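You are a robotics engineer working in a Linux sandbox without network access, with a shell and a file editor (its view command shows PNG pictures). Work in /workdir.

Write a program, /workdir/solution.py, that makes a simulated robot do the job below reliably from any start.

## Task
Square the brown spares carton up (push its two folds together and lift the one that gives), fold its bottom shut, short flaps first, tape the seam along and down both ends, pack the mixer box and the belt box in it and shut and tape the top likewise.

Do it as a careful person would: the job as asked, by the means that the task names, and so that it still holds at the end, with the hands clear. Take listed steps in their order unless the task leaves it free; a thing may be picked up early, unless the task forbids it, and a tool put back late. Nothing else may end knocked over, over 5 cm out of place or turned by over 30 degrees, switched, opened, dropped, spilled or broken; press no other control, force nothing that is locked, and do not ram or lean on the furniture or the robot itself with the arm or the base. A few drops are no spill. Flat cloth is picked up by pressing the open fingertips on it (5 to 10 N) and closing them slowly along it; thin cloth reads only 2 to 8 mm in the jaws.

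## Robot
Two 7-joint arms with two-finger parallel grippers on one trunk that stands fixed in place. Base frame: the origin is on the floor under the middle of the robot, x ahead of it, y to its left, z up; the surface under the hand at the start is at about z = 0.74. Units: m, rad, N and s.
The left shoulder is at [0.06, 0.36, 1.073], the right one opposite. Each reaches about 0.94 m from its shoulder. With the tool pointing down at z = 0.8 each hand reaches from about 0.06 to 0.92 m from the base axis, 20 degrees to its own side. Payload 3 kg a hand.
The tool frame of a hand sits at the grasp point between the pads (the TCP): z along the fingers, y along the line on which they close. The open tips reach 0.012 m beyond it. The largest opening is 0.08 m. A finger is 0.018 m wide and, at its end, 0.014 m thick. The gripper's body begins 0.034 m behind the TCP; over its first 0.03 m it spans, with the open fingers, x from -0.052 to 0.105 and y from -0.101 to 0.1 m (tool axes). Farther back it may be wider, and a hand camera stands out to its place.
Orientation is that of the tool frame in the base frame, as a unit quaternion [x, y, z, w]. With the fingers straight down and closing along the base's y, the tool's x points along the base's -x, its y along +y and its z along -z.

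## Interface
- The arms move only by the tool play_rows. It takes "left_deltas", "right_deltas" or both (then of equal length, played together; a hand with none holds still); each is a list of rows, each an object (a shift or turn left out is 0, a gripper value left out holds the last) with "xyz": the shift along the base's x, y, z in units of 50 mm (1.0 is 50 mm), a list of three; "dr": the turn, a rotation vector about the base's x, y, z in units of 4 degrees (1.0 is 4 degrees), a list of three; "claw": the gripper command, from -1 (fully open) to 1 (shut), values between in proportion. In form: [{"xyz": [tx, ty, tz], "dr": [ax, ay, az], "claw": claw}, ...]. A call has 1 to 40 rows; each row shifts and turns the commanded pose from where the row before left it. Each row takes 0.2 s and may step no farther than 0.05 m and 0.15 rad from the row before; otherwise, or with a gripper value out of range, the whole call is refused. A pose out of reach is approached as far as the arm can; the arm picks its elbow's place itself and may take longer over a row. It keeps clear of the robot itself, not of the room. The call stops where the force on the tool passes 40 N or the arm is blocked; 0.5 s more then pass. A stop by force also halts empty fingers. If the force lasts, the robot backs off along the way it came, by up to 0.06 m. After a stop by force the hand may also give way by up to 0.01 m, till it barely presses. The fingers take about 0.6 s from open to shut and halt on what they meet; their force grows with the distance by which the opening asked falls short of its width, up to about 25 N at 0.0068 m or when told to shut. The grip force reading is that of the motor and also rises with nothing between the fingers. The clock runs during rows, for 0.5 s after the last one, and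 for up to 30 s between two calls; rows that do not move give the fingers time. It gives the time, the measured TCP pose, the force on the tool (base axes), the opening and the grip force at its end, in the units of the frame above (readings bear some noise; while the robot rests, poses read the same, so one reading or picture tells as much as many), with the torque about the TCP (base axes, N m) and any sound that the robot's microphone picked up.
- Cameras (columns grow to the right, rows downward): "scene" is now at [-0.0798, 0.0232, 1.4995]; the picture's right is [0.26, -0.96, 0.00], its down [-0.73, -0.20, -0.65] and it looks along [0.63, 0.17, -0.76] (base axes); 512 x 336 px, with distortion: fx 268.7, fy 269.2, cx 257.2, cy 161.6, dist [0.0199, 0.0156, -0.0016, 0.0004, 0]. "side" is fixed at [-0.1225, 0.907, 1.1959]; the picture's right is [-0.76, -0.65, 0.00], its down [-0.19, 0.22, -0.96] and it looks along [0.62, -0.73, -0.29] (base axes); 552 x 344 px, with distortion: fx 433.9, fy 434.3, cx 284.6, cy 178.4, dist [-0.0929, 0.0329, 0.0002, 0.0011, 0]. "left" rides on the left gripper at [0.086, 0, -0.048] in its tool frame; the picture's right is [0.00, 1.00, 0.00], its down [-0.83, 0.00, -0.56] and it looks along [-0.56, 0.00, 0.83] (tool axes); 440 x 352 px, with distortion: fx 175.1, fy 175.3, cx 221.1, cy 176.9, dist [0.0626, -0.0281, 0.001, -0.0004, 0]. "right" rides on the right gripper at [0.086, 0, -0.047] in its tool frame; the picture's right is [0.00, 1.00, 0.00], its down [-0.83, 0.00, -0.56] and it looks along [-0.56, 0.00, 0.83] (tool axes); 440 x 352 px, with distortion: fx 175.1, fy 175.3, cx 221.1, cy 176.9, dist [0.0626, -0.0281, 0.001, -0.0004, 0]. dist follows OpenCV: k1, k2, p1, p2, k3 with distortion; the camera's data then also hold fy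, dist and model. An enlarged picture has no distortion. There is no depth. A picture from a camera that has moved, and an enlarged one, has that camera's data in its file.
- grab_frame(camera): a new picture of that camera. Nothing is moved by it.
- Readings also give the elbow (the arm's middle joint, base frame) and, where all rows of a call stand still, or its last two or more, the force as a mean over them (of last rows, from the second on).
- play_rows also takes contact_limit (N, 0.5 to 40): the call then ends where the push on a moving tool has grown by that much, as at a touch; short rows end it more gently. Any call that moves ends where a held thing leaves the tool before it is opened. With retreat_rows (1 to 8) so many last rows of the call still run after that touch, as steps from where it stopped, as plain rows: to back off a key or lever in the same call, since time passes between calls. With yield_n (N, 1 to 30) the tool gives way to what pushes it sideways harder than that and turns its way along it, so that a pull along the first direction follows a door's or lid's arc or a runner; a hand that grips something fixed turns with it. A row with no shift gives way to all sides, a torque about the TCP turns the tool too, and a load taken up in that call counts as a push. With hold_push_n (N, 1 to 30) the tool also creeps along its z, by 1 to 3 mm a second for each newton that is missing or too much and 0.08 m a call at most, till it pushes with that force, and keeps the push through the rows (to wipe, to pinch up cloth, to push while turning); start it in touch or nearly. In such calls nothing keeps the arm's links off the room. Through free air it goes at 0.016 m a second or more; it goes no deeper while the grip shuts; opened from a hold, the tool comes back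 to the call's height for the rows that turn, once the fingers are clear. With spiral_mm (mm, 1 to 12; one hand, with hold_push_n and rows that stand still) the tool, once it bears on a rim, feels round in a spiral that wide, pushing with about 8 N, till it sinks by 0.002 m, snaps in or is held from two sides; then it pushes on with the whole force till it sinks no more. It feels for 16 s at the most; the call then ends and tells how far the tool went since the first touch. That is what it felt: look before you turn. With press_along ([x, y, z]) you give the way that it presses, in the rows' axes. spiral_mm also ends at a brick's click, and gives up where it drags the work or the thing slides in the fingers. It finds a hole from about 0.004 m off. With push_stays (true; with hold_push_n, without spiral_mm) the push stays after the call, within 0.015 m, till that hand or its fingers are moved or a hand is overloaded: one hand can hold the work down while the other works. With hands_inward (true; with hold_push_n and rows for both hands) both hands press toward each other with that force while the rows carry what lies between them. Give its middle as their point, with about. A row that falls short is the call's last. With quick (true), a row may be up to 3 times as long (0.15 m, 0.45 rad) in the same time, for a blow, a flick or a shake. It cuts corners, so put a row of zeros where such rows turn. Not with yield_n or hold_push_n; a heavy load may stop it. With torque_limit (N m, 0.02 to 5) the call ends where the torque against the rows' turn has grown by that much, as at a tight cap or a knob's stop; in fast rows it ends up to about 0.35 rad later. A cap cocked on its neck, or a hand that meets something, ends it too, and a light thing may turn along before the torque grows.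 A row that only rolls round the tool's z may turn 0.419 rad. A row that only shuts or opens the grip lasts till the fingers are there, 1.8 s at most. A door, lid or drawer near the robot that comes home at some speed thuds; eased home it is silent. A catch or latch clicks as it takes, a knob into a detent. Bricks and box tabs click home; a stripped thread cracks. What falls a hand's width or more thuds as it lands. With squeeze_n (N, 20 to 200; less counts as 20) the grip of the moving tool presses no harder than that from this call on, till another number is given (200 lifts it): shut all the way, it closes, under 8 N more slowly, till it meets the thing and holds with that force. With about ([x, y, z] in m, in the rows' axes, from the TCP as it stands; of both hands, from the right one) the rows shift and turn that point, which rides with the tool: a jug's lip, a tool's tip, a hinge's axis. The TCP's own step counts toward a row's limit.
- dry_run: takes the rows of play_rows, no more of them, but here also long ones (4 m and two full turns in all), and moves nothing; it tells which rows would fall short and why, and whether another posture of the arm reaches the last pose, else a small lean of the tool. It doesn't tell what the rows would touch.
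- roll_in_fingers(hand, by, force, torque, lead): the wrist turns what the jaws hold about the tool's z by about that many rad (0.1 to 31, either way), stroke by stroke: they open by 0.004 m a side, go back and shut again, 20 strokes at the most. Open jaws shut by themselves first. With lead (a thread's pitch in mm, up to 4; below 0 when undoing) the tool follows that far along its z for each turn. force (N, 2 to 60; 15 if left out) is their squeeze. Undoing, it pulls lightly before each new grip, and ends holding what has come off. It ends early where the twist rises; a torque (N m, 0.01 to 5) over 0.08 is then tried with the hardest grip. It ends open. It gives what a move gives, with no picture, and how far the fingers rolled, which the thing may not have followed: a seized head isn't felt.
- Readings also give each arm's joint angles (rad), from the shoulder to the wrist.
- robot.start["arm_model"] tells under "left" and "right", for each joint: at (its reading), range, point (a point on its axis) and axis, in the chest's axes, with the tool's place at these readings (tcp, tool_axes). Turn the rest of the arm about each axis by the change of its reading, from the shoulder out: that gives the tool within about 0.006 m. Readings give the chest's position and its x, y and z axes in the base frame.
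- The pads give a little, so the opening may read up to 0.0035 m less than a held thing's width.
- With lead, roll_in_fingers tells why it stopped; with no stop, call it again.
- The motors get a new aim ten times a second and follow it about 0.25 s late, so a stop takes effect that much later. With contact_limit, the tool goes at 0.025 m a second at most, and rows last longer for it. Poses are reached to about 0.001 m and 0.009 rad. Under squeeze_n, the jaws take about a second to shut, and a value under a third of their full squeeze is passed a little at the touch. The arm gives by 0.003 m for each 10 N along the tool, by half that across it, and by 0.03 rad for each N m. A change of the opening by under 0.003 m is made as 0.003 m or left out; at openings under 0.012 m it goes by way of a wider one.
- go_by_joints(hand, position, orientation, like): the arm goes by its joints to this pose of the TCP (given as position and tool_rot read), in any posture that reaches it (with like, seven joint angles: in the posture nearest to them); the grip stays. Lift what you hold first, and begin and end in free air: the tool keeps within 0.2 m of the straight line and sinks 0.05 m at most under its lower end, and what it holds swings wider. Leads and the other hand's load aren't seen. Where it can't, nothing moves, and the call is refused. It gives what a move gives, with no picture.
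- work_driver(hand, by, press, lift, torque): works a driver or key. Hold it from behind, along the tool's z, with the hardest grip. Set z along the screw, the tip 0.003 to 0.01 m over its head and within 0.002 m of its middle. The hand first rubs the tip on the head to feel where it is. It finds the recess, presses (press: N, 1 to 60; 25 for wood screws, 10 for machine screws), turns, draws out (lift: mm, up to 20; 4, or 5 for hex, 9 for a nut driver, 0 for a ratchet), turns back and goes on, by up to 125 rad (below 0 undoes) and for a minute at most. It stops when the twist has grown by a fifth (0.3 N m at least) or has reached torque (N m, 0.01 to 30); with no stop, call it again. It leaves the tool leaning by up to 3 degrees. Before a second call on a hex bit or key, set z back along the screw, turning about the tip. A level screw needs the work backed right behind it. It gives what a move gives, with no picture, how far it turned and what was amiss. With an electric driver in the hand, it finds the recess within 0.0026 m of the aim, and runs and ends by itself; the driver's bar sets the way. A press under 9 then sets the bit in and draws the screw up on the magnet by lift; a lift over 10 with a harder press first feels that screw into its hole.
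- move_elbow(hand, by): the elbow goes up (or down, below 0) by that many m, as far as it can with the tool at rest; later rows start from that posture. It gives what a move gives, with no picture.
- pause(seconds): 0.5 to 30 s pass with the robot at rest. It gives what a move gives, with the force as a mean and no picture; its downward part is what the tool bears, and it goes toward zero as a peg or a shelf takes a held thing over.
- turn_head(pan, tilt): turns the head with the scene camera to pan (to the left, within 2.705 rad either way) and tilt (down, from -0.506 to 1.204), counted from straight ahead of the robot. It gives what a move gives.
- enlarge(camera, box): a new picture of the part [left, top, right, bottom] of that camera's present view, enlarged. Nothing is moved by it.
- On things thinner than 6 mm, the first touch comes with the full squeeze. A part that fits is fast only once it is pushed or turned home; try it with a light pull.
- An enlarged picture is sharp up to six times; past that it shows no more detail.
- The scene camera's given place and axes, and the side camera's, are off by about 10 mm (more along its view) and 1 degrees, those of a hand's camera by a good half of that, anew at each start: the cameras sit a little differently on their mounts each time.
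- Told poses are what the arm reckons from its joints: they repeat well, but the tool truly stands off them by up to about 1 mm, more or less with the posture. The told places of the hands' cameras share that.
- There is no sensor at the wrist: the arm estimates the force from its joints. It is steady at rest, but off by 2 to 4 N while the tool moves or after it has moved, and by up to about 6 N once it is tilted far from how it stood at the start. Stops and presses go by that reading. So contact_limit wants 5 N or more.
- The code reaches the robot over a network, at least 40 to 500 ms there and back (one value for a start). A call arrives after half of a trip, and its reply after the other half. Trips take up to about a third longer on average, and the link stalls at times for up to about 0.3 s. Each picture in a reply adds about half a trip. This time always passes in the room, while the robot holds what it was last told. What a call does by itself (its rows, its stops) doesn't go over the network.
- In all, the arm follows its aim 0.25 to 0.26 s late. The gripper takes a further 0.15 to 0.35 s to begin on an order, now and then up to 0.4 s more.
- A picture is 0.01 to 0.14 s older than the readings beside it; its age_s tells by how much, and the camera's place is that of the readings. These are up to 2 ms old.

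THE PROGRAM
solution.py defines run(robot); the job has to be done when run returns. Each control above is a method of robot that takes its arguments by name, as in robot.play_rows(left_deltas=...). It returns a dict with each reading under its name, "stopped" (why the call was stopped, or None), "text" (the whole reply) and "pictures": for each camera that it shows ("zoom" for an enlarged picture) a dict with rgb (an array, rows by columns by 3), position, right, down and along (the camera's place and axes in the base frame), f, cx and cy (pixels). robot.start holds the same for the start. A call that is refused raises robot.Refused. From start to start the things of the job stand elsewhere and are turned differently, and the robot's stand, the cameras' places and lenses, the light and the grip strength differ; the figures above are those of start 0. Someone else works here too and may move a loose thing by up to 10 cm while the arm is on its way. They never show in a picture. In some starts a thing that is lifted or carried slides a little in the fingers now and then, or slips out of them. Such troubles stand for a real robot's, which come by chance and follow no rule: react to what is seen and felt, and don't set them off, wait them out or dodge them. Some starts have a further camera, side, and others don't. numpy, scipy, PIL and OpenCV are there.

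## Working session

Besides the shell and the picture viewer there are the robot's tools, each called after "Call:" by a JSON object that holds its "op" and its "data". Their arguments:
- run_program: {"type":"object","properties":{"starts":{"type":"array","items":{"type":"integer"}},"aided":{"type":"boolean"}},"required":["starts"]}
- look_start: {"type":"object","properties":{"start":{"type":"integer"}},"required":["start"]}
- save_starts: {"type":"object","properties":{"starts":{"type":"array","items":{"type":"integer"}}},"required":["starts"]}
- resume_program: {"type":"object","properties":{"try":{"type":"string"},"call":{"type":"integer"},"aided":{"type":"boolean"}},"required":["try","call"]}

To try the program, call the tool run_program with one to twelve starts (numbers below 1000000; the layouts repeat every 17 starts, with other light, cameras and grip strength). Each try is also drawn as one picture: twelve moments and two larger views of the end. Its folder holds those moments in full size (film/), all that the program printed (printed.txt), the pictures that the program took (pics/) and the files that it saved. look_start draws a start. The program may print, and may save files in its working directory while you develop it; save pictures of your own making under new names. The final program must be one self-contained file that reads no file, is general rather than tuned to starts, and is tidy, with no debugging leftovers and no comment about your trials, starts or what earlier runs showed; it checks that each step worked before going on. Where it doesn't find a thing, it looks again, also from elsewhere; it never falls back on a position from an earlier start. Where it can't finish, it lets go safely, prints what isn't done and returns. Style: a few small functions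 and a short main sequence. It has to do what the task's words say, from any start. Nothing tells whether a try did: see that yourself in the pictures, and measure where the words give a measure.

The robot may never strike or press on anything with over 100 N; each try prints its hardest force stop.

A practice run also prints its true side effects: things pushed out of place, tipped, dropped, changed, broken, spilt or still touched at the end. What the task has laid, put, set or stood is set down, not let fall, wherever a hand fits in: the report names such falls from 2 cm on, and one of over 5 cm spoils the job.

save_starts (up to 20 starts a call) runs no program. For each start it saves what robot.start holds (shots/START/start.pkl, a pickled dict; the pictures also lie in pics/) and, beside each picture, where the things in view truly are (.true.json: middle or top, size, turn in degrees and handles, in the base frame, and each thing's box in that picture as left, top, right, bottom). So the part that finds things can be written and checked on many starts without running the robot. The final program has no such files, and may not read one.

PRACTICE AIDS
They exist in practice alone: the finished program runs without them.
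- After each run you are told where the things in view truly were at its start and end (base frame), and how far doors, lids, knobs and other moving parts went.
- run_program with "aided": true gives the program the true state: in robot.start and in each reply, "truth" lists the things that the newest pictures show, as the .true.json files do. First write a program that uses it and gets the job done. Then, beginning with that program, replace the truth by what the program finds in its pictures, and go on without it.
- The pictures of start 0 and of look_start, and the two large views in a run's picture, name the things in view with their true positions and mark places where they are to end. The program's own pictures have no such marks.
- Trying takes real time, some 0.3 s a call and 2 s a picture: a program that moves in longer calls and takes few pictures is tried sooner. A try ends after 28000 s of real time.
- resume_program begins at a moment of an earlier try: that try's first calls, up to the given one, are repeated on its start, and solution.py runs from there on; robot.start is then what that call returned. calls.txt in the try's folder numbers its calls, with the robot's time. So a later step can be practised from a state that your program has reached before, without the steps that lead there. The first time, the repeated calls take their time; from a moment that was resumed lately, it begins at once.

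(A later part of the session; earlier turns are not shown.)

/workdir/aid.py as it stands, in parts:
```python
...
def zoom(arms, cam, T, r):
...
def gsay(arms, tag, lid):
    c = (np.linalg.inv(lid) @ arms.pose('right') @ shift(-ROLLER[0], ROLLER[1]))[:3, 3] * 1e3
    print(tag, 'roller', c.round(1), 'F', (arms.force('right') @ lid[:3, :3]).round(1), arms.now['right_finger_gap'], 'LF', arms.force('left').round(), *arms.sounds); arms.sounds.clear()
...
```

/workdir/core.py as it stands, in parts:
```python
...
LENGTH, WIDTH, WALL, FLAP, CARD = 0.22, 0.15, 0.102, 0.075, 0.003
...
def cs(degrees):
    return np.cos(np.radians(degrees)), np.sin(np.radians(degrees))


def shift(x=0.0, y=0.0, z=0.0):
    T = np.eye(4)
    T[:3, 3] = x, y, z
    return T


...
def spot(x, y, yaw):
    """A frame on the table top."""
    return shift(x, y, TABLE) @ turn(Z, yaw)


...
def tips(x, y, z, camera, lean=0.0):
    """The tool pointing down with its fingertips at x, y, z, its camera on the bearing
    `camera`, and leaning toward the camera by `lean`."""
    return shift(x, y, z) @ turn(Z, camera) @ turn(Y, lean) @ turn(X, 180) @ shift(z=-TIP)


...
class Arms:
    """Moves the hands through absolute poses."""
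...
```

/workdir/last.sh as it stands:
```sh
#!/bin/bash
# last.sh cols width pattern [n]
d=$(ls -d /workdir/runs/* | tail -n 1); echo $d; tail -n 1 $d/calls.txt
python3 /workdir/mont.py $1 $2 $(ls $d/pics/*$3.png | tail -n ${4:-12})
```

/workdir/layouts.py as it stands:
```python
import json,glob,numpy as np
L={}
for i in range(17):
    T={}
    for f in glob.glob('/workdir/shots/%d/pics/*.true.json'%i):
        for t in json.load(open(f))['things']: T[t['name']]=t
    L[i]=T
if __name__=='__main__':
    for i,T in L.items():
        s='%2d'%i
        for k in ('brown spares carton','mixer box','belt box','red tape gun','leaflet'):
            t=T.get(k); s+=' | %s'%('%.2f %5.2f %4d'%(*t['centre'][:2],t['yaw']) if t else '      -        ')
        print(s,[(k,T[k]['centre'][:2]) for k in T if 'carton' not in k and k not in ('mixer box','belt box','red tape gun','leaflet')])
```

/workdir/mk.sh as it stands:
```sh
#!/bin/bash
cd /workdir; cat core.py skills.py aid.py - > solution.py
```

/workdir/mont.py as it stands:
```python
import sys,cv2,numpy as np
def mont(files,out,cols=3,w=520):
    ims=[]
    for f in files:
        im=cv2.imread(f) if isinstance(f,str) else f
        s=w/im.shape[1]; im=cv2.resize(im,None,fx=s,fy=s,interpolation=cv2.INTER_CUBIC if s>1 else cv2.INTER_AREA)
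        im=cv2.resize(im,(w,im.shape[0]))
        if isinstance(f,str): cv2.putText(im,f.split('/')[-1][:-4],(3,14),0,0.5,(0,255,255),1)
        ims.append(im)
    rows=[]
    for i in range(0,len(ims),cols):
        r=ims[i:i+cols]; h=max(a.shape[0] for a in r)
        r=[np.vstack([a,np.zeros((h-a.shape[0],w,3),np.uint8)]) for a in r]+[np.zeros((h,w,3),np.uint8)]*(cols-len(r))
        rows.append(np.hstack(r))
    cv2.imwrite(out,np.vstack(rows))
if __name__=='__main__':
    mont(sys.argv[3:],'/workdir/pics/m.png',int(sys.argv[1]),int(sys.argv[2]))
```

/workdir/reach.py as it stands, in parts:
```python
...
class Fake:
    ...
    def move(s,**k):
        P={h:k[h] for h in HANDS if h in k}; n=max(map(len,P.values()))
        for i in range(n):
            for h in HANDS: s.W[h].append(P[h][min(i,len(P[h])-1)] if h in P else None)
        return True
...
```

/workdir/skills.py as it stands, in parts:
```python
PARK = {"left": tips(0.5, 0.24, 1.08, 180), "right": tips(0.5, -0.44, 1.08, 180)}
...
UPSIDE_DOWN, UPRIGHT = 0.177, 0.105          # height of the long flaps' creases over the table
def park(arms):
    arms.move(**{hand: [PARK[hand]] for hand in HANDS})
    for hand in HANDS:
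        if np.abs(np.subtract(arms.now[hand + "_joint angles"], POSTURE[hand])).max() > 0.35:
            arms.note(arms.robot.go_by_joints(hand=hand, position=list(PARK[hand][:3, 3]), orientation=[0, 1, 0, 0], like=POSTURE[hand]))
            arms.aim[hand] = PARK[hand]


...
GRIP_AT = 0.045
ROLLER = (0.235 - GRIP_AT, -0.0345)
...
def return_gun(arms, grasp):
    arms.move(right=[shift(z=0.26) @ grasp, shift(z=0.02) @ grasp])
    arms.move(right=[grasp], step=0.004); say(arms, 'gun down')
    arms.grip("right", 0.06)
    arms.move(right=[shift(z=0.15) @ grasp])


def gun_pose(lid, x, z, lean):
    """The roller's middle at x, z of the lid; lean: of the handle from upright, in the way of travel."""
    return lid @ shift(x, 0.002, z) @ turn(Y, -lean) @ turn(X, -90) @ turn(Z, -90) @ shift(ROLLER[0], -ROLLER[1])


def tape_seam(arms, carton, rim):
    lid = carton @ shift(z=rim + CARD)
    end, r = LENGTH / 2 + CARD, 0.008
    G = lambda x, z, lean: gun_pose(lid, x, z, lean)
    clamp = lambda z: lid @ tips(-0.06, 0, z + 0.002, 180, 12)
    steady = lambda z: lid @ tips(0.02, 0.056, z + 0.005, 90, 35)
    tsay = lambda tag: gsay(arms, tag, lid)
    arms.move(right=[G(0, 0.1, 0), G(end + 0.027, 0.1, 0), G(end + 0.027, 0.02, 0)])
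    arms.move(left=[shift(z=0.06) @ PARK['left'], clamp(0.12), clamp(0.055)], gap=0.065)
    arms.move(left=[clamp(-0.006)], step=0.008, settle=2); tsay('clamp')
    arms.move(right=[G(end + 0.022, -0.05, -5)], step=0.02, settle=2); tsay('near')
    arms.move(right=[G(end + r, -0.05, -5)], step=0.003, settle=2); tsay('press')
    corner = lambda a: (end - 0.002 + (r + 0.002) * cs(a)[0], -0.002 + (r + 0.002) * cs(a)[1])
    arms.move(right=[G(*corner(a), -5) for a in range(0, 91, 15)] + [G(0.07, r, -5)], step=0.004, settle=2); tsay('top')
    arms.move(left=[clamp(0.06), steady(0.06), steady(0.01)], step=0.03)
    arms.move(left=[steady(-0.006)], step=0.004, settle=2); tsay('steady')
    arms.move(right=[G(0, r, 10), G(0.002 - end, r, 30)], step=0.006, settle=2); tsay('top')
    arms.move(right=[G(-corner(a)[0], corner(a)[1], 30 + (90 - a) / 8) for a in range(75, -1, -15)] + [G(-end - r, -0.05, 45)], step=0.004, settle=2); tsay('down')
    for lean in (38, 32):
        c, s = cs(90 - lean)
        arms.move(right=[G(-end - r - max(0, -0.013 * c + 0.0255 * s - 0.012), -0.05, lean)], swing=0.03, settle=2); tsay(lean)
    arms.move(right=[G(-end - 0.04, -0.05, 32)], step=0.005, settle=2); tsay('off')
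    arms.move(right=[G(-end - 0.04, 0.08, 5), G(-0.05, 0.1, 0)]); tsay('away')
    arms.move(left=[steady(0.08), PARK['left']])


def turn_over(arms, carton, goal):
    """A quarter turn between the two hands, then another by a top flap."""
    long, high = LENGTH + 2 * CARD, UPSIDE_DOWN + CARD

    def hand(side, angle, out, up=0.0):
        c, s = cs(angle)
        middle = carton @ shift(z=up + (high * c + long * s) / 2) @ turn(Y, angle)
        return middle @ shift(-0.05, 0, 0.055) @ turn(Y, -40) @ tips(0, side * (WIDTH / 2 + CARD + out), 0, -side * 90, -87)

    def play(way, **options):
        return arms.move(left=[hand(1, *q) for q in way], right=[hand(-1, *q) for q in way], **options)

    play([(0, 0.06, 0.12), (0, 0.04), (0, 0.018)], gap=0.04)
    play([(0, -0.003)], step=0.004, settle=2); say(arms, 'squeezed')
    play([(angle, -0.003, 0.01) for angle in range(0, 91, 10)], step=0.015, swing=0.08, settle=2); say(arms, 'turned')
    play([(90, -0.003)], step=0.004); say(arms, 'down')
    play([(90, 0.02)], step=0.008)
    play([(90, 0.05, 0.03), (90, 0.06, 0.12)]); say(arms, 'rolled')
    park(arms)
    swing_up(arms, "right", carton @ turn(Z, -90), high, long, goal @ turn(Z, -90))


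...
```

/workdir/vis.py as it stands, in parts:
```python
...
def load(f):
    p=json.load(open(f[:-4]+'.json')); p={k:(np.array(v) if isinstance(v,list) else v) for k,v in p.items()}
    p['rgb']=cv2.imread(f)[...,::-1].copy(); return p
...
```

View /workdir/pics/m.png

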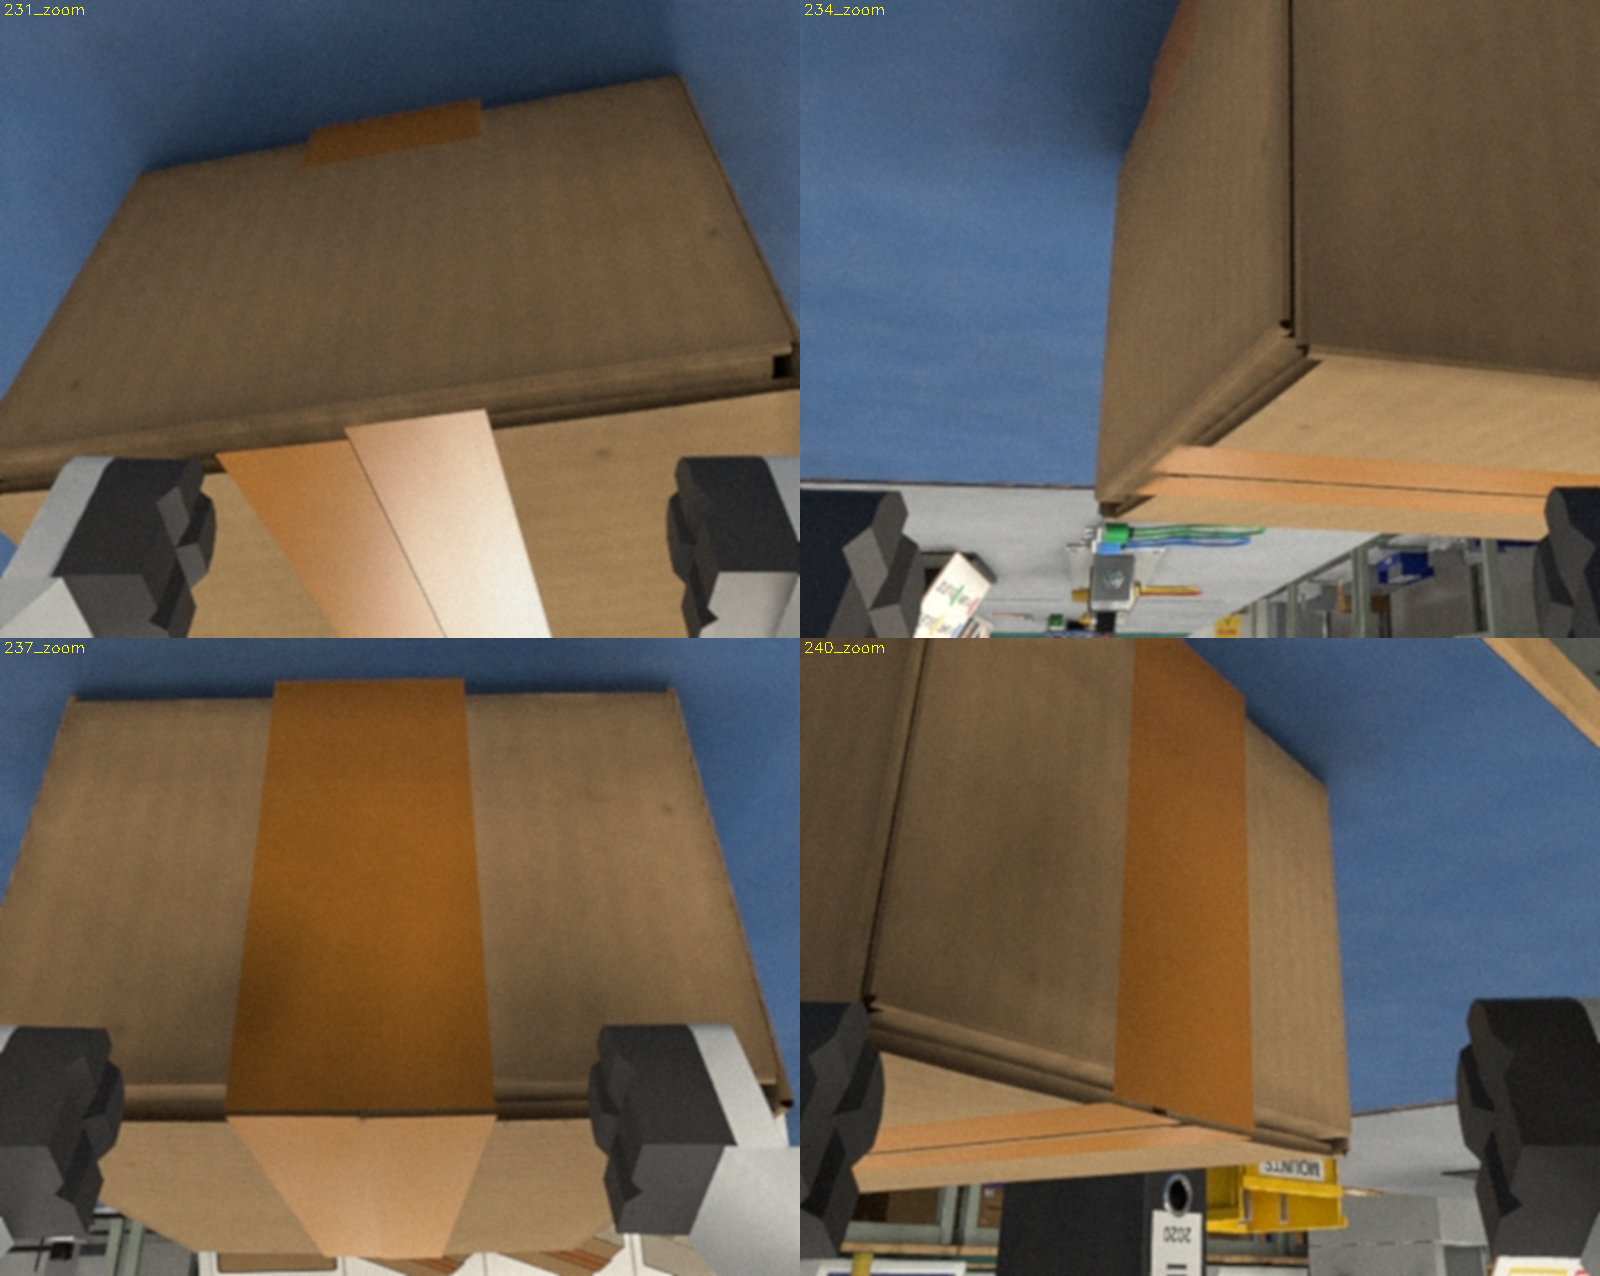

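```bash
cd /workdir; for r in 021 022 023 024 034 035 036; do echo == $r; grep -E "roller" runs/${r}_start1/printed.txt | head -24; done; ls pics
```

```text
== 021
== 022
hold roller -167.0 24.5 F -3.2 3.3 -2.7 tq -0.01 0.0218 LF [ 2.   0.5 12.7] flaps [90.0, 89.6] [-0.4  0.3] None
near roller -131.8 -44.7 F -3.0 3.5 -3.3 tq -0.24 0.0218 LF [ 2.   0.3 12.5] flaps [90.0, 89.7] [-0.4  0.3] None
-0.126 roller -127.1 -45.9 F -4.6 3.6 -3.1 tq -0.31 0.0218 LF [ 1.8  0.7 12.6] flaps [90.0, 89.7] [-0.4  0.3] None
-0.123 roller -126.6 -46.6 F -7.8 2.9 -3.1 tq -0.67 0.0218 LF [ 0.8  1.6 12.9] flaps [90.0, 89.7] [0. 0.] rip
-0.12 roller -125.8 -47.0 F -9.3 2.0 -3.3 tq -0.83 0.0218 LF [ 0.   2.5 13.4] flaps [90.0, 89.8] [0.3 0.4] None
up roller -119.7 4.1 F -3.1 3.3 -3.9 tq -0.26 0.0218 LF [-0.3  2.1 11.4] flaps [90.3, 90.3] [-0.4  0.3] None
corner roller -99.8 11.1 F -3.2 3.6 -5.0 tq -0.08 0.0218 LF [-0.3  2.1 11.5] flaps [90.3, 90.3] [-0.4  0.3] None
top roller -29.5 11.0 F -3.7 3.3 -3.1 tq -0.28 0.0218 LF [-0.3  2.  11.4] flaps [90.3, 90.3] [-0.4  0.3] None
left away roller -29.9 11.1 F -3.0 4.3 -3.2 tq -0.16 0.0218 LF [0.1 0.6 0.8] flaps [89.2, 89.2] [-0.4  0.3] None
top roller 31.9 11.8 F -3.2 2.9 -3.5 tq 0.03 0.0218 LF [0.  0.7 1. ] flaps [89.2, 89.2] [-0.4  0.3] None
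top roller 68.5 11.0 F -3.4 1.1 5.4 tq -0.11 0.0218 LF [0.1 0.1 1. ] flaps [89.2, 89.2] [-0.   0.7] None
== 023
hold roller -165.6 25.9 F -3.2 3.3 -2.7 tq -0.01 0.0218 LF [ 2.   0.5 12.7] flaps [90.0, 89.6] [-0.4  0.3] None
near roller -130.9 -43.7 F -2.7 2.6 -4.1 tq -0.16 0.0218 LF [ 0.6  0.  12.7] flaps [90.2, 89.9] [-0.4  0.3] None
press roller -124.5 -46.6 F -7.2 3.3 -3.4 tq -0.72 0.0218 LF [-0.8  1.2 13.2] flaps [90.2, 89.9] [0. 0.] rip
up roller -124.3 -4.0 F -7.4 2.5 -3.9 tq -0.70 0.0218 LF [-0.9  2.3 12.9] flaps [90.3, 90.1] [0. 0.] None
corner roller -109.5 9.6 F -6.5 2.1 1.9 tq -0.12 0.0218 LF [ 0.4  1.4 12.3] flaps [90.3, 90.1] [-0.4  0.3] rip
top roller -66.7 9.7 F -4.9 3.2 3.9 tq 0.25 0.0218 LF [ 0.4  1.3 12.1] flaps [90.3, 90.3] [0. 0.] rip
left moved roller -65.9 9.8 F -2.3 4.5 2.0 tq 0.27 0.0218 LF [-1.3  2.4  9.5] flaps [90.3, 90.3] [-0.4  0.3] None
top roller 1.5 9.3 F -5.1 2.6 5.2 tq -0.05 0.0218 LF [-1.3  2.2  9.2] flaps [90.3, 90.3] [-0.4  0.3] None
top roller 37.4 6.9 F -3.1 5.1 18.7 tq -1.18 0.0223 LF [-1.5  1.2  8.8] flaps [90.3, 90.3] [0. 0.] rip
corner roller 38.9 6.0 F 0.7 3.6 24.3 tq -1.03 0.0225 LF [-0.7  0.5  8. ] flaps [90.4, 90.3] [0. 0.] None
down roller 30.8 -27.4 F 0.5 1.6 18.7 tq -2.05 0.0293 LF [-0.7  1.3  9.2] flaps [90.4, 90.3] [0. 0.] None
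-135 roller 38.1 -18.1 F -2.0 4.7 12.4 tq -1.61 0.0295 LF [-1.4  1.5  9.5] flaps [90.4, 90.3] [0. 0.] None
-128 roller 44.4 -9.4 F -2.5 3.2 9.9 tq -1.18 0.0297 LF [-1.4  1.6  9.6] flaps [90.4, 90.3] [0. 0.] None
-121 roller 56.6 0.3 F -4.8 3.2 8.4 tq 0.04 0.0218 LF [-1.4  1.6  9.7] flaps [90.4, 90.3] [0. 0.] None
-114 roller 59.4 7.2 F -1.9 3.4 -3.7 tq -0.09 0.0218 LF [-1.7  1.9 10. ] flaps [90.4, 90.3] [-0.4  0.3] None
-107 roller 60.0 18.0 F -2.0 2.6 -4.1 tq -0.06 0.0218 LF [-1.8  1.9 10.1] flaps [90.3, 90.3] [-0.4  0.3] None
off roller 95.1 19.2 F -2.9 2.8 -3.5 tq -0.14 0.0218 LF [-1.6  1.6 10.1] flaps [90.3, 90.3] [-0.4  0.3] None
off roller -277.0 189.1 F -3.2 3.0 -3.3 tq -0.15 0.0218 LF [-1.9  1.7 10.2] flaps [90.3, 90.3] [-0.4  0.3] None
== 024
== 034
== 035
clamp roller [139.   -0.   19.9] F [ 2.8  0.8 -3.9] 0.0218 LF [ 1. -1. 13.]
near roller [134.3   0.8 -49.7] F [ 2.4 -0.1 -3.1] 0.0218 LF [ 1.  1. 12.]
press roller [125.7   0.5 -50.9] F [ 8.   0.5 -4.2] 0.0218 LF [ 0.  1. 12.] rip
top roller [68.   1.   9.7] F [3.6 0.7 4.3] 0.0218 LF [ 1. -1. 11.] rip rip
steady roller [67.7  0.8  9.5] F [2.4 0.1 3.3] 0.0218 LF [-4.  1. 13.]
top roller [-111.    -0.8    8.1] F [2.4 0.7 3.3] 0.0218 LF [-4.  0. 13.] rip rip rip rip rip rip rip rip
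down roller [-123.4   -1.3  -52.8] F [-0.6  0.1 -2.3] 0.0218 LF [-1.  1. 12.] rip rip
38 roller [-124.8   -2.4  -53. ] F [-2.7  0.2 -3.6] 0.0218 LF [ 0.  1. 11.] snap
32 roller [-127.5   -1.8  -53.6] F [-2.3  2.  -4.7] 0.0218 LF [-0.  1. 11.]
26 roller [-130.2   -0.9  -51.1] F [-4.5 -1.3 -0.1] 0.0218 LF [ 0.  1. 11.]
20 roller [-134.1    0.2  -49.1] F [-8.5  0.1  7.9] 0.022 LF [ 1.  1. 10.]
14 roller [-136.1    1.   -45.8] F [-9.6  0.2 12.5] 0.0223 LF [ 2.  1. 10.]
off roller [-150.9   -0.5  -50.7] F [ 3.2 -0.2 -3.6] 0.0218 LF [ 0.  1. 11.]
away roller [-47.3  -1.9  98.7] F [ 1.7  1.1 -3.6] 0.0218 LF [-2. -0. 11.]
== 036
all_a.png
all_b.png
layouts.png
m.png
m1.png
```

```bash
cd /workdir && python3 - <<'E'
s=open('skills.py').read()
a=s.index('def tape_seam'); b=s.index('def turn_over')
s=s[:a]+'''def rolling(lid, x, z, normal, lean, force):
    """The pose that presses the roller on the point x, z, whose normal rises by `normal` from the lid's x."""
    n, lever = np.array(cs(normal)), ROLLER[0] * np.array(cs(lean)) + ROLLER[1] * np.array(cs(lean + 90))
    give = force * (0.0005 * n + 0.02 * lever * (lever @ n) + [0.0002 * n[0], 0])
    return gun_pose(lid, *([x, z] + 0.012 * n - give), lean)


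def tape_seam(arms, carton, rim, force=6.0):
    lid = carton @ shift(z=rim + CARD)
    end = LENGTH / 2 + CARD
    G = lambda x, z, lean: gun_pose(lid, x, z, lean)
    R = lambda x, z, normal, lean, f=force: rolling(lid, x, z, normal, lean, f)
    clamp = lambda z: lid @ tips(-0.06, 0, z + 0.002, 180, 12)
    steady = lambda z: lid @ tips(0.02, 0.056, z + 0.005, 90, 35)
    tsay = lambda tag: gsay(arms, tag, lid)
    arms.move(right=[G(0, 0.1, 0), G(end + 0.027, 0.1, 0), G(end + 0.027, 0.02, 0)])
    arms.move(left=[shift(z=0.06) @ PARK['left'], clamp(0.12), clamp(0.055)], gap=0.065)
    arms.move(left=[clamp(-0.008)], step=0.008, settle=2); tsay('clamp')
    arms.move(right=[G(end + 0.022, -0.05, -5)], step=0.02, settle=2); tsay('near')
    arms.move(right=[R(end, -0.05, 0, -5)], step=0.003, settle=2); tsay('press')
    arms.move(right=[R(end, -0.03, 0, -5)], step=0.004, settle=2); tsay('up')
    arms.move(right=[R(end, -0.006, 0, -5)], step=0.004, settle=2); tsay('up')
    arms.move(right=[R(end - 0.003 * a / 90, -0.006 * (a == 0), a, -5) for a in range(0, 91, 15)], step=0.003, settle=2); tsay('corner')
    arms.move(right=[R(0.07, 0, 90, -5)], step=0.004, settle=2); tsay('top')
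    arms.move(left=[clamp(0.06), steady(0.06), steady(0.01)], step=0.03)
    arms.move(left=[steady(-0.009)], step=0.004, settle=2); tsay('steady')
    arms.move(right=[R(0, 0, 90, 10), R(0.003 - end, 0, 90, 30)], step=0.006, settle=2); tsay('top')
    arms.move(right=[R(0.003 * (180 - a) / 90 - end, 0, a, 30 + (a - 90) / 6) for a in range(105, 181, 15)], step=0.003, settle=2); tsay('corner')
    arms.move(right=[R(-end, -0.025, 180, 45)], step=0.004, settle=2); tsay('down')
    arms.move(right=[R(-end, -0.05, 180, 45)], step=0.004, settle=2); tsay('down')
    for lean in (38, 32):
        c, s = cs(90 - lean)
        arms.move(right=[R(-end - max(0, -0.013 * c + 0.0255 * s - 0.012), -0.05, 180, lean)], swing=0.03, settle=2); tsay(lean)
    arms.move(right=[G(-end - 0.04, -0.05, 32)], step=0.005, settle=2); tsay('off')
    arms.move(right=[G(-end - 0.04, 0.08, 5), G(-0.05, 0.1, 0)]); tsay('away')
    arms.move(left=[steady(0.08), PARK['left']])


'''+s[b:]
open('skills.py','w').write(s)
E
cat >> aid.py <<'E'
def ends(arms,C,rim):
    C=C@shift(z=rim-0.105)
    arms.move(right=[C@tips(0,-0.1,0.3,270,0),C@tips(0.12,-0.03,0.2,350,0),C@tips(0.14,-0.02,0.135,350,5)]); zoom(arms,'right',C@shift(0.11,0,0.07),0.06)
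    arms.move(right=[C@tips(0.1,-0.03,0.2,350,0),C@tips(0.0,-0.12,0.25,270,10),C@tips(-0.15,-0.02,0.2,180,0),C@tips(-0.17,0,0.13,180,20)]); zoom(arms,'right',C@shift(-0.11,0,0.07),0.06)
    arms.move(right=[C@tips(-0.15,-0.02,0.25,180,0)])
E
./mk.sh <<'E'
def run(robot):
    arms=Arms(robot); C=spot(0.568,-0.109,-11)
    try:
        g=spot(0.53,-0.47,10)@tips(GRIP_AT,0,0.015,180)
        if not 0.02<arms.now['right_finger_gap']<0.023: print('lost'); return
        tape_seam(arms,C,UPRIGHT); return_gun(arms,g); park(arms); ends(arms,C,UPRIGHT)
    except Trouble as e: print(e); return
E
```

```text
(no output)
```

Call:
{"op": "resume_program", "data": {"try": "041_start1", "call": 150}}

```text
start 1: the program ran to its end; ended at 528 s after 15 calls; force stops 1, the hardest at 46 N; side effects: sc carton back top is still touched; sc gun is still touched; picture: runs/043_start1/film.png
truly, at the start (base frame, m): brown spares carton middle [0.585, -0.035, 0.742], turned -90.0 degrees; mixer box middle [0.559, 0.243, 0.759], turned 63.0 degrees; brown spares carton inside top [0.54, -0.035, 0.818], turned -90.0 degrees; belt box middle [0.736, 0.246, 0.757], turned 80.0 degrees; brown spares carton back wall middle [0.585, -0.185, 0.751], turned to 178.0 degrees (shut 90.0, open 0.0); brown spares carton back top flap middle [0.674, -0.185, 0.751], turned to 0.0 degrees (shut 90.0, open 0.0); brown spares carton right wall middle [0.585, -0.22, 0.744], turned to 2.0 degrees (shut 90.0, open 0.0); brown spares carton right top flap middle [0.67, -0.22, 0.744], turned to -0.0 degrees (shut 90.0, open 0.0); brown spares carton back bottom flap middle [0.496, -0.185, 0.751], turned to 0.0 degrees (shut 90.0, open 0.0); brown spares carton front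 top flap middle [0.674, -0.035, 0.742], turned to 0.0 degrees (shut 90.0, open 0.0); brown spares carton left wall middle [0.585, 0.0, 0.748], turned to 2.0 degrees (shut 90.0, open 0.0); brown spares carton right bottom flap middle [0.5, -0.22, 0.744], turned to -0.0 degrees (shut 90.0, open 0.0); brown spares carton left top flap middle [0.67, 0.0, 0.748], turned to 0.0 degrees (shut 90.0, open 0.0); brown spares carton front bottom flap middle [0.496, -0.035, 0.742], turned to 0.0 degrees (shut 90.0, open 0.0); brown spares carton left bottom flap middle [0.5, 0.0, 0.748], turned to 0.0 degrees (shut 90.0, open 0.0); red tape gun middle [0.619, -0.436, 0.769], turned 10.0 degrees
truly, at the end (base frame, m): brown spares carton middle [0.554, -0.184, 0.792], turned 169.0 degrees; mixer box middle [0.569, -0.11, 0.762], turned 79.0 degrees; belt box middle [0.57, -0.11, 0.798], turned 79.0 degrees; brown spares carton back top flap middle [0.574, -0.071, 0.843], turned to 90.0 degrees (shut 90.0, open 0.0); brown spares carton back wall middle [0.581, -0.033, 0.792], turned to 90.9 degrees (shut 90.0, open 0.0); red tape gun middle [0.383, -0.071, 0.982], turned -12.0 degrees; brown spares carton left top flap middle [0.64, -0.123, 0.839], turned to 89.7 degrees (shut 90.0, open 0.0); brown spares carton front top flap middle [0.562, -0.147, 0.843], turned to 89.9 degrees (shut 90.0, open 0.0); brown spares carton right top flap middle [0.496, -0.094, 0.839], turned to 89.7 degrees (shut 90.0, open 0.0); brown spares carton left wall middle [0.678, -0.13, 0.792], turned to 89.1 degrees (shut 90.0, open 0.0); brown spares carton left bottom flap middle [0.64, -0.123, 0.745], turned to 89.7 degrees (shut 90.0, open 0.0); brown spares carton front bottom flap middle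 [0.562, -0.147, 0.742], turned to 90.0 degrees (shut 90.0, open 0.0); brown spares carton right bottom flap middle [0.496, -0.094, 0.745], turned to 89.7 degrees (shut 90.0, open 0.0); brown spares carton right wall middle [0.458, -0.088, 0.792], turned to 89.1 degrees (shut 90.0, open 0.0); leaflet middle [0.999, -0.11, 0.873], turned -90.0 degrees
truly, parts that move: brown spares carton back wall turns from 90 (shut) to 0 (open) degrees: 178 at the start, 90.9 to 178 on the way, 90.9 at the end; brown spares carton back top flap turns from 90 (shut) to 0 (open) degrees: 0 at the start, -58.2 to 90 on the way, 90 at the end; brown spares carton right wall turns from 90 (shut) to 0 (open) degrees: 2 at the start, 2 to 89.1 on the way, 89.1 at the end; brown spares carton right top flap turns from 90 (shut) to 0 (open) degrees: -0 at the start, -0 to 149.6 on the way, 89.7 at the end; brown spares carton back bottom flap turns from 90 (shut) to 0 (open) degrees: 0 at the start, 0 to 90 on the way, 90 at the end; brown spares carton front top flap turns from 90 (shut) to 0 (open) degrees: 0 at the start, -59.5 to 90 on the way, 89.9 at the end; brown spares carton left wall turns from 90 (shut) to 0 (open) degrees: 2 at the start, 2 to 89.1 on the way, 89.1 at the end; brown spares carton right bottom flap turns from 90 (shut) to 0 (open) degrees: -0 at the start, -0 to 89.9 on the way, 89.7 at the end
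clamp roller [140.7   2.4  20.3] F [ 1.7  0.9 -3.8] 0.0218 LF [-1.  0. 12.]
near roller [135.6   1.8 -49.2] F [ 1.8  1.9 -2.6] 0.0218 LF [-1.  0. 12.]
press roller [123.2   1.2 -48.4] F [ 7.2  1.7 -5.3] 0.0218 LF [-1.  0. 12.] rip
up roller [123.1   1.1 -28.6] F [ 7.5  0.3 -5.1] 0.0218 LF [-1.  0. 12.] rip
up roller [122.1   1.9  -4.9] F [ 6.9  0.8 -4.1] 0.0218 LF [-1.  0. 12.]
corner roller [111.6   1.8   8.8] F [ 5.4  0.1 -3.8] 0.0218 LF [-1. -0. 11.]
top roller [70.9  1.2  9.2] F [ 4.5  1.5 -3.6] 0.0218 LF [ 0. -0.  9.]
steady roller [69.8  1.5 10.2] F [3.8 1.  0. ] 0.0218 LF [-1.  1. 11.] snap rip
top roller [-113.3   -0.5    7.7] F [ 3.5 -0.2 -1.2] 0.0218 LF [-1.  0. 11.] rip rip rip rip rip
corner roller [-120.7    0.7    0.9] F [0.2 1.3 0.5] 0.0218 LF [-1. -0. 11.]
st_torque: [0.12, -0.14, 0.09]
left_finger_gap: 0.0645
left_finger_force: 0.0
left_joint angles: [-0.405, 1.122, 1.082, 1.831, -0.602, 0.569, -0.993]
left_elbow: [0.366, 0.412, 1.175]
right_position: [0.3386, -0.0605, 1.0034]
right_tool_rot: [0.326, 0.627, 0.677, -0.206]
right_force: [-0.2, 1.1, -0.6]
right_wrist_torque: [0.28, 0.3, 0.23]
right_finger_gap: 0.0218
right_finger_force: 41.4
right_joint angles: [0.105, -0.283, 0.361, 2.979, 2.192, 1.396, -0.393]
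right_elbow: [0.043, -0.332, 1.3981]
right joints allow a turn about the tool's z of: [2.443, -3.316]
chest position: [0.0, -0.0, 1.0731]
chest axes: [[1.0, 0.0, 0.0002], [0.0, 1.0, 0.0], [-0.0002, 0.0, 1.0]]
head pan, tilt: [0.033, 0.815]
stops so far: 1, the hardest at 46 N
stopped in row 6 (right hand): the force on the tool passed its limit at 46 N (the readings are from after the stop); the commanded pose is now the measured one
stopped in row 6 (right hand): the force on the tool passed its limit at 46 N (the readings are from after the stop); the commanded pose is now the measured one
```

```bash
cd /workdir && ./last.sh 2 700 zoom
```

```text
/workdir/runs/043_start1
165 527.8 s play_rowsls: cannot access '/workdir/runs/043_start1/pics/*zoom.png': No such file or directory
Traceback (most recent call last):
  File "/workdir/mont.py", line 17, in <module>
    mont(sys.argv[3:],'/workdir/pics/m.png',int(sys.argv[1]),int(sys.argv[2]))
    ~~~~^^^^^^^^^^^^^^^^^^^^^^^^^^^^^^^^^^^^^^^^^^^^^^^^^^^^^^^^^^^^^^^^^^^^^^
  File "/workdir/mont.py", line 15, in mont
    cv2.imwrite(out,np.vstack(rows))
                    ~~~~~~~~~^^^^^^
ValueError: need at least one array to concatenate
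```

View /workdir/pics/m.png

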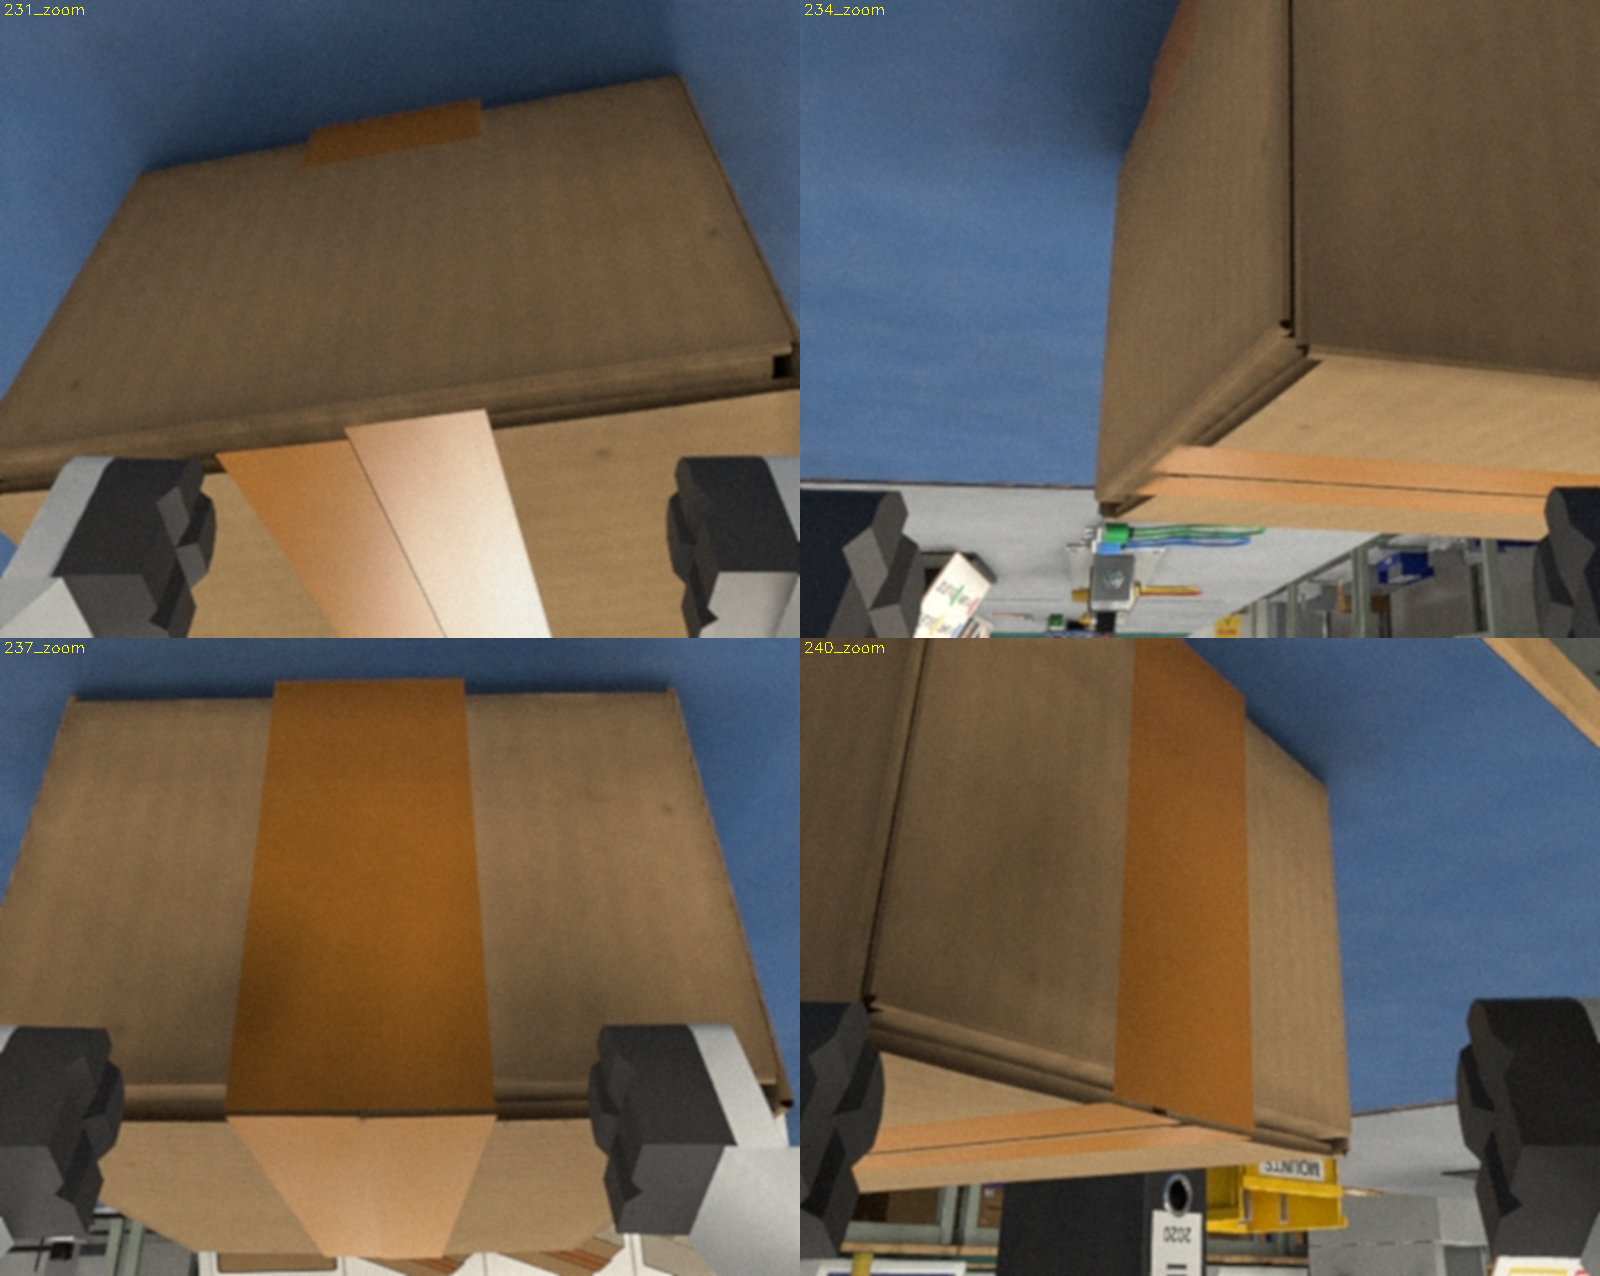

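```bash
cd /workdir && cat kin.py && python3 layouts.py && python3 -c "
import pickle
s=pickle.load(open('shots/1/start.pkl','rb'))
for h in ('left','right'): print([j['range'] for j in s['arm_model'][h]['joints']] if 'joints' in s['arm_model'][h] else s['arm_model'][h])
print(s.keys())"
```

```text
import pickle,numpy as np
from scipy.spatial.transform import Rotation as Rot
S=pickle.load(open('/workdir/shots/1/start.pkl','rb')); CH=np.array([0,0,1.073])
class Arm:
    def __init__(s,h):
        m=S['arm_model'][h]; s.at=np.array(m['at']); s.lim=np.array(m['range']); s.pt=np.array(m['point'])+CH; s.ax=np.array(m['axis']); s.ax/=np.linalg.norm(s.ax,axis=1)[:,None]
        s.tcp=np.array(m['tcp'])+CH; s.R=Rot.from_matrix(np.array(m['tool_axes']).T).as_matrix(); s.home=s.at.copy()
    def fk(s,q):
        R=np.eye(3); t=np.zeros(3); P=[];A=[]
        Q=Rot.from_rotvec(s.ax*(q-s.at)[:,None]).as_matrix()
        for i in range(7):
            P.append(R@s.pt[i]+t); A.append(R@s.ax[i]); t=t+R@(s.pt[i]-Q[i]@s.pt[i]); R=R@Q[i]
        return R@s.tcp+t,R@s.R,np.array(P),np.array(A)
    def ik(s,q,p,R,it=12,null=0.0):
        q=q.copy()
        for _ in range(it):
            p0,R0,P,A=s.fk(q); e=np.r_[p-p0,Rot.from_matrix(R@R0.T).as_rotvec()]
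            J=np.vstack([np.cross(A,p0-P).T,A.T]); Ji=J.T@np.linalg.inv(J@J.T+1e-5*np.eye(6))
            g=np.exp(-(q-s.lim[:,0])/0.25)-np.exp(-(s.lim[:,1]-q)/0.25)
            q=q+Ji@e+null*(np.eye(7)-Ji@J)@np.clip(g,-1,1)
            if np.abs(e).max()<1e-4 and not null: break
        return q
    def follow(s,q,W,null=0.0):
        out=[]; p0,R0=s.fk(q)[:2]
        for p,R in W:
            rv=Rot.from_matrix(R@R0.T).as_rotvec(); k=int(max(1,np.linalg.norm(p-p0)/0.04,np.linalg.norm(rv)/0.13))
            for f in np.arange(1,k+1)/k: q=s.ik(q,p0+f*(p-p0),Rot.from_rotvec(rv*f).as_matrix()@R0,3,null)
            q=s.ik(q,p,R); out.append(q); p0,R0=p,R
        return np.array(out)
    def margin(s,Q):
        m=np.minimum(Q-s.lim[:,0],s.lim[:,1]-Q); i=np.unravel_index(m.argmin(),m.shape); return '%5.2f(j%d,w%d)'%(m.min(),i[1]+1,i[0])
 0 | 0.59 -0.00  -15 | 0.66  0.24 -178 | 0.44  0.29  155 | 0.54 -0.28    8 |       -         []
 1 | 0.58 -0.04  -90 | 0.56  0.24   63 | 0.74  0.25   80 | 0.62 -0.44   10 |       -         []
 2 | 0.65  0.01  -83 | 0.47  0.14   94 | 0.59  0.25   57 | 0.67 -0.38   24 |       -         []
 3 | 0.57 -0.13 -109 | 0.49  0.12  168 | 0.69  0.08   16 | 0.57 -0.57   22 | 0.97 -0.22  -98 [('invoice binder', [0.99, 0.33])]
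 4 | 0.60 -0.13  -72 | 0.60  0.20  153 | 0.50  0.07   49 | 0.62 -0.51   -9 | 0.94 -0.17  -93 []
 5 | 0.67 -0.10  -73 | 0.70  0.18  -11 | 0.55  0.22  -42 | 0.60 -0.45    0 |       -         []
 6 | 0.58 -0.14  -90 | 0.67  0.18  172 | 0.48  0.05  154 | 0.62 -0.54   10 |       -         []
 7 | 0.53 -0.12  -73 | 0.40  0.10 -134 | 0.59  0.10  107 |       -         |       -         [('invoice binder', [0.94, 0.33])]
 8 | 0.65  0.04  -68 | 0.53  0.24  154 | 0.71  0.26  -93 | 0.66 -0.40  -13 |       -         []
 9 | 0.43 -0.07  -80 | 0.65  0.17    5 | 0.47  0.13  120 | 0.52 -0.45   34 | 0.87 -0.04 -103 [('invoice binder', [0.94, 0.43])]
10 | 0.55 -0.14  -88 | 0.53  0.22  -85 | 0.66  0.08 -141 | 0.64 -0.52   35 |       -         []
11 |       -         | 0.48  0.20   45 | 0.54  0.07   44 | 0.57 -0.54   19 | 0.88 -0.18  -74 [('invoice binder', [0.89, 0.33])]
12 | 0.53 -0.15  -90 | 0.37  0.06  103 | 0.55  0.08  134 | 0.58 -0.53    6 |       -         [('invoice binder', [0.89, 0.33])]
13 | 0.60 -0.15  -80 | 0.67  0.07  -23 | 0.80 -0.12 -169 | 0.69 -0.55    9 |       -         []
14 | 0.37 -0.12  -94 | 0.30  0.12  -85 | 0.56  0.06  164 | 0.49 -0.48   23 | 0.84 -0.14  -87 [('invoice binder', [0.89, 0.33])]
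15 | 0.66 -0.07 -115 | 0.49  0.15  -90 | 0.63  0.23  101 | 0.58 -0.53   26 |       -         []
16 | 0.43 -0.12 -111 | 0.33  0.16 -162 | 0.55  0.09 -157 | 0.41 -0.51   22 | 0.84 -0.11  -89 [('invoice binder', [0.84, 0.33])]
{'at': [0.0754, -0.24941, 0.10018, 2.52113, 0.03142, 0.87092, 0.14923], 'range': [[-2.86234, 2.86234], [-1.72788, 1.72788], [-2.86234, 2.86234], [0.10472, 3.03687], [-2.86234, 2.86234], [-0.57596, 3.12414], [-3.64774, 2.07694]], 'point': [[0.06, 0.36, 0.0], [0.06, 0.36, 0.0], [-0.0178, 0.3659, 0.3062], [0.0609, 0.3517, 0.3265], [0.403, 0.2967, 0.1415], [0.403, 0.2967, 0.1415], [0.4898, 0.2834, 0.0344]], 'axis': [[0.0, 0.0, -1.0], [0.0753, 0.9972, 0.0], [0.2461, -0.0186, -0.9691], [0.1716, 0.9849, 0.0247], [-0.7549, 0.1153, 0.6456], [0.1516, 0.9884, 0.0006], [0.0018, -0.0009, 1.0]], 'slides': [False, False, False, False, False, False, False], 'tcp': [0.4896, 0.2835, -0.0656], 'tool_axes': [[-1.0, 0.0029, 0.0018], [0.0029, 1.0, 0.0009], [-0.0018, 0.0009, -1.0]]}
{'at': [0.31154, 0.16616, 0.07226, 1.92527, -0.01344, 1.05034, 0.39113], 'range': [[-2.86234, 2.86234], [-1.72788, 1.72788], [-2.86234, 2.86234], [0.10472, 3.03687], [-2.86234, 2.86234], [-0.57596, 3.12414], [-3.64774, 2.07694]], 'point': [[0.06, -0.36, 0.0], [0.06, -0.36, 0.0], [0.1097, -0.344, 0.3117], [0.1851, -0.3135, 0.298], [0.5318, -0.1724, 0.1788], [0.5318, -0.1724, 0.1788], [0.6132, -0.1389, 0.0718]], 'axis': [[0.0, 0.0, 1.0], [-0.3065, 0.9519, 0.0], [0.1574, 0.0507, 0.9862], [-0.3734, 0.9276, 0.0119], [0.8028, 0.3295, -0.497], [-0.3796, 0.9251, 0.0002], [0.0003, 0.0004, -1.0]], 'slides': [False, False, False, False, False, False, False], 'tcp': [0.6132, -0.1389, -0.0282], 'tool_axes': [[-1.0, 0.0017, -0.0003], [0.0017, 1.0, 0.0004], [0.0003, 0.0004, -1.0]]}
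dict_keys(['stopped', 'text', 'time_s', 'left_position', 'left_tool_rot', 'left_force', 'left_wrist_torque', 'left_finger_gap', 'left_finger_force', 'left_joint angles', 'left_elbow', 'right_position', 'right_tool_rot', 'right_force', 'right_wrist_torque', 'right_finger_gap', 'right_finger_force', 'right_joint angles', 'right_elbow', 'chest position', 'chest axes', 'head pan, tilt', 'pictures', 'arm_model'])
```

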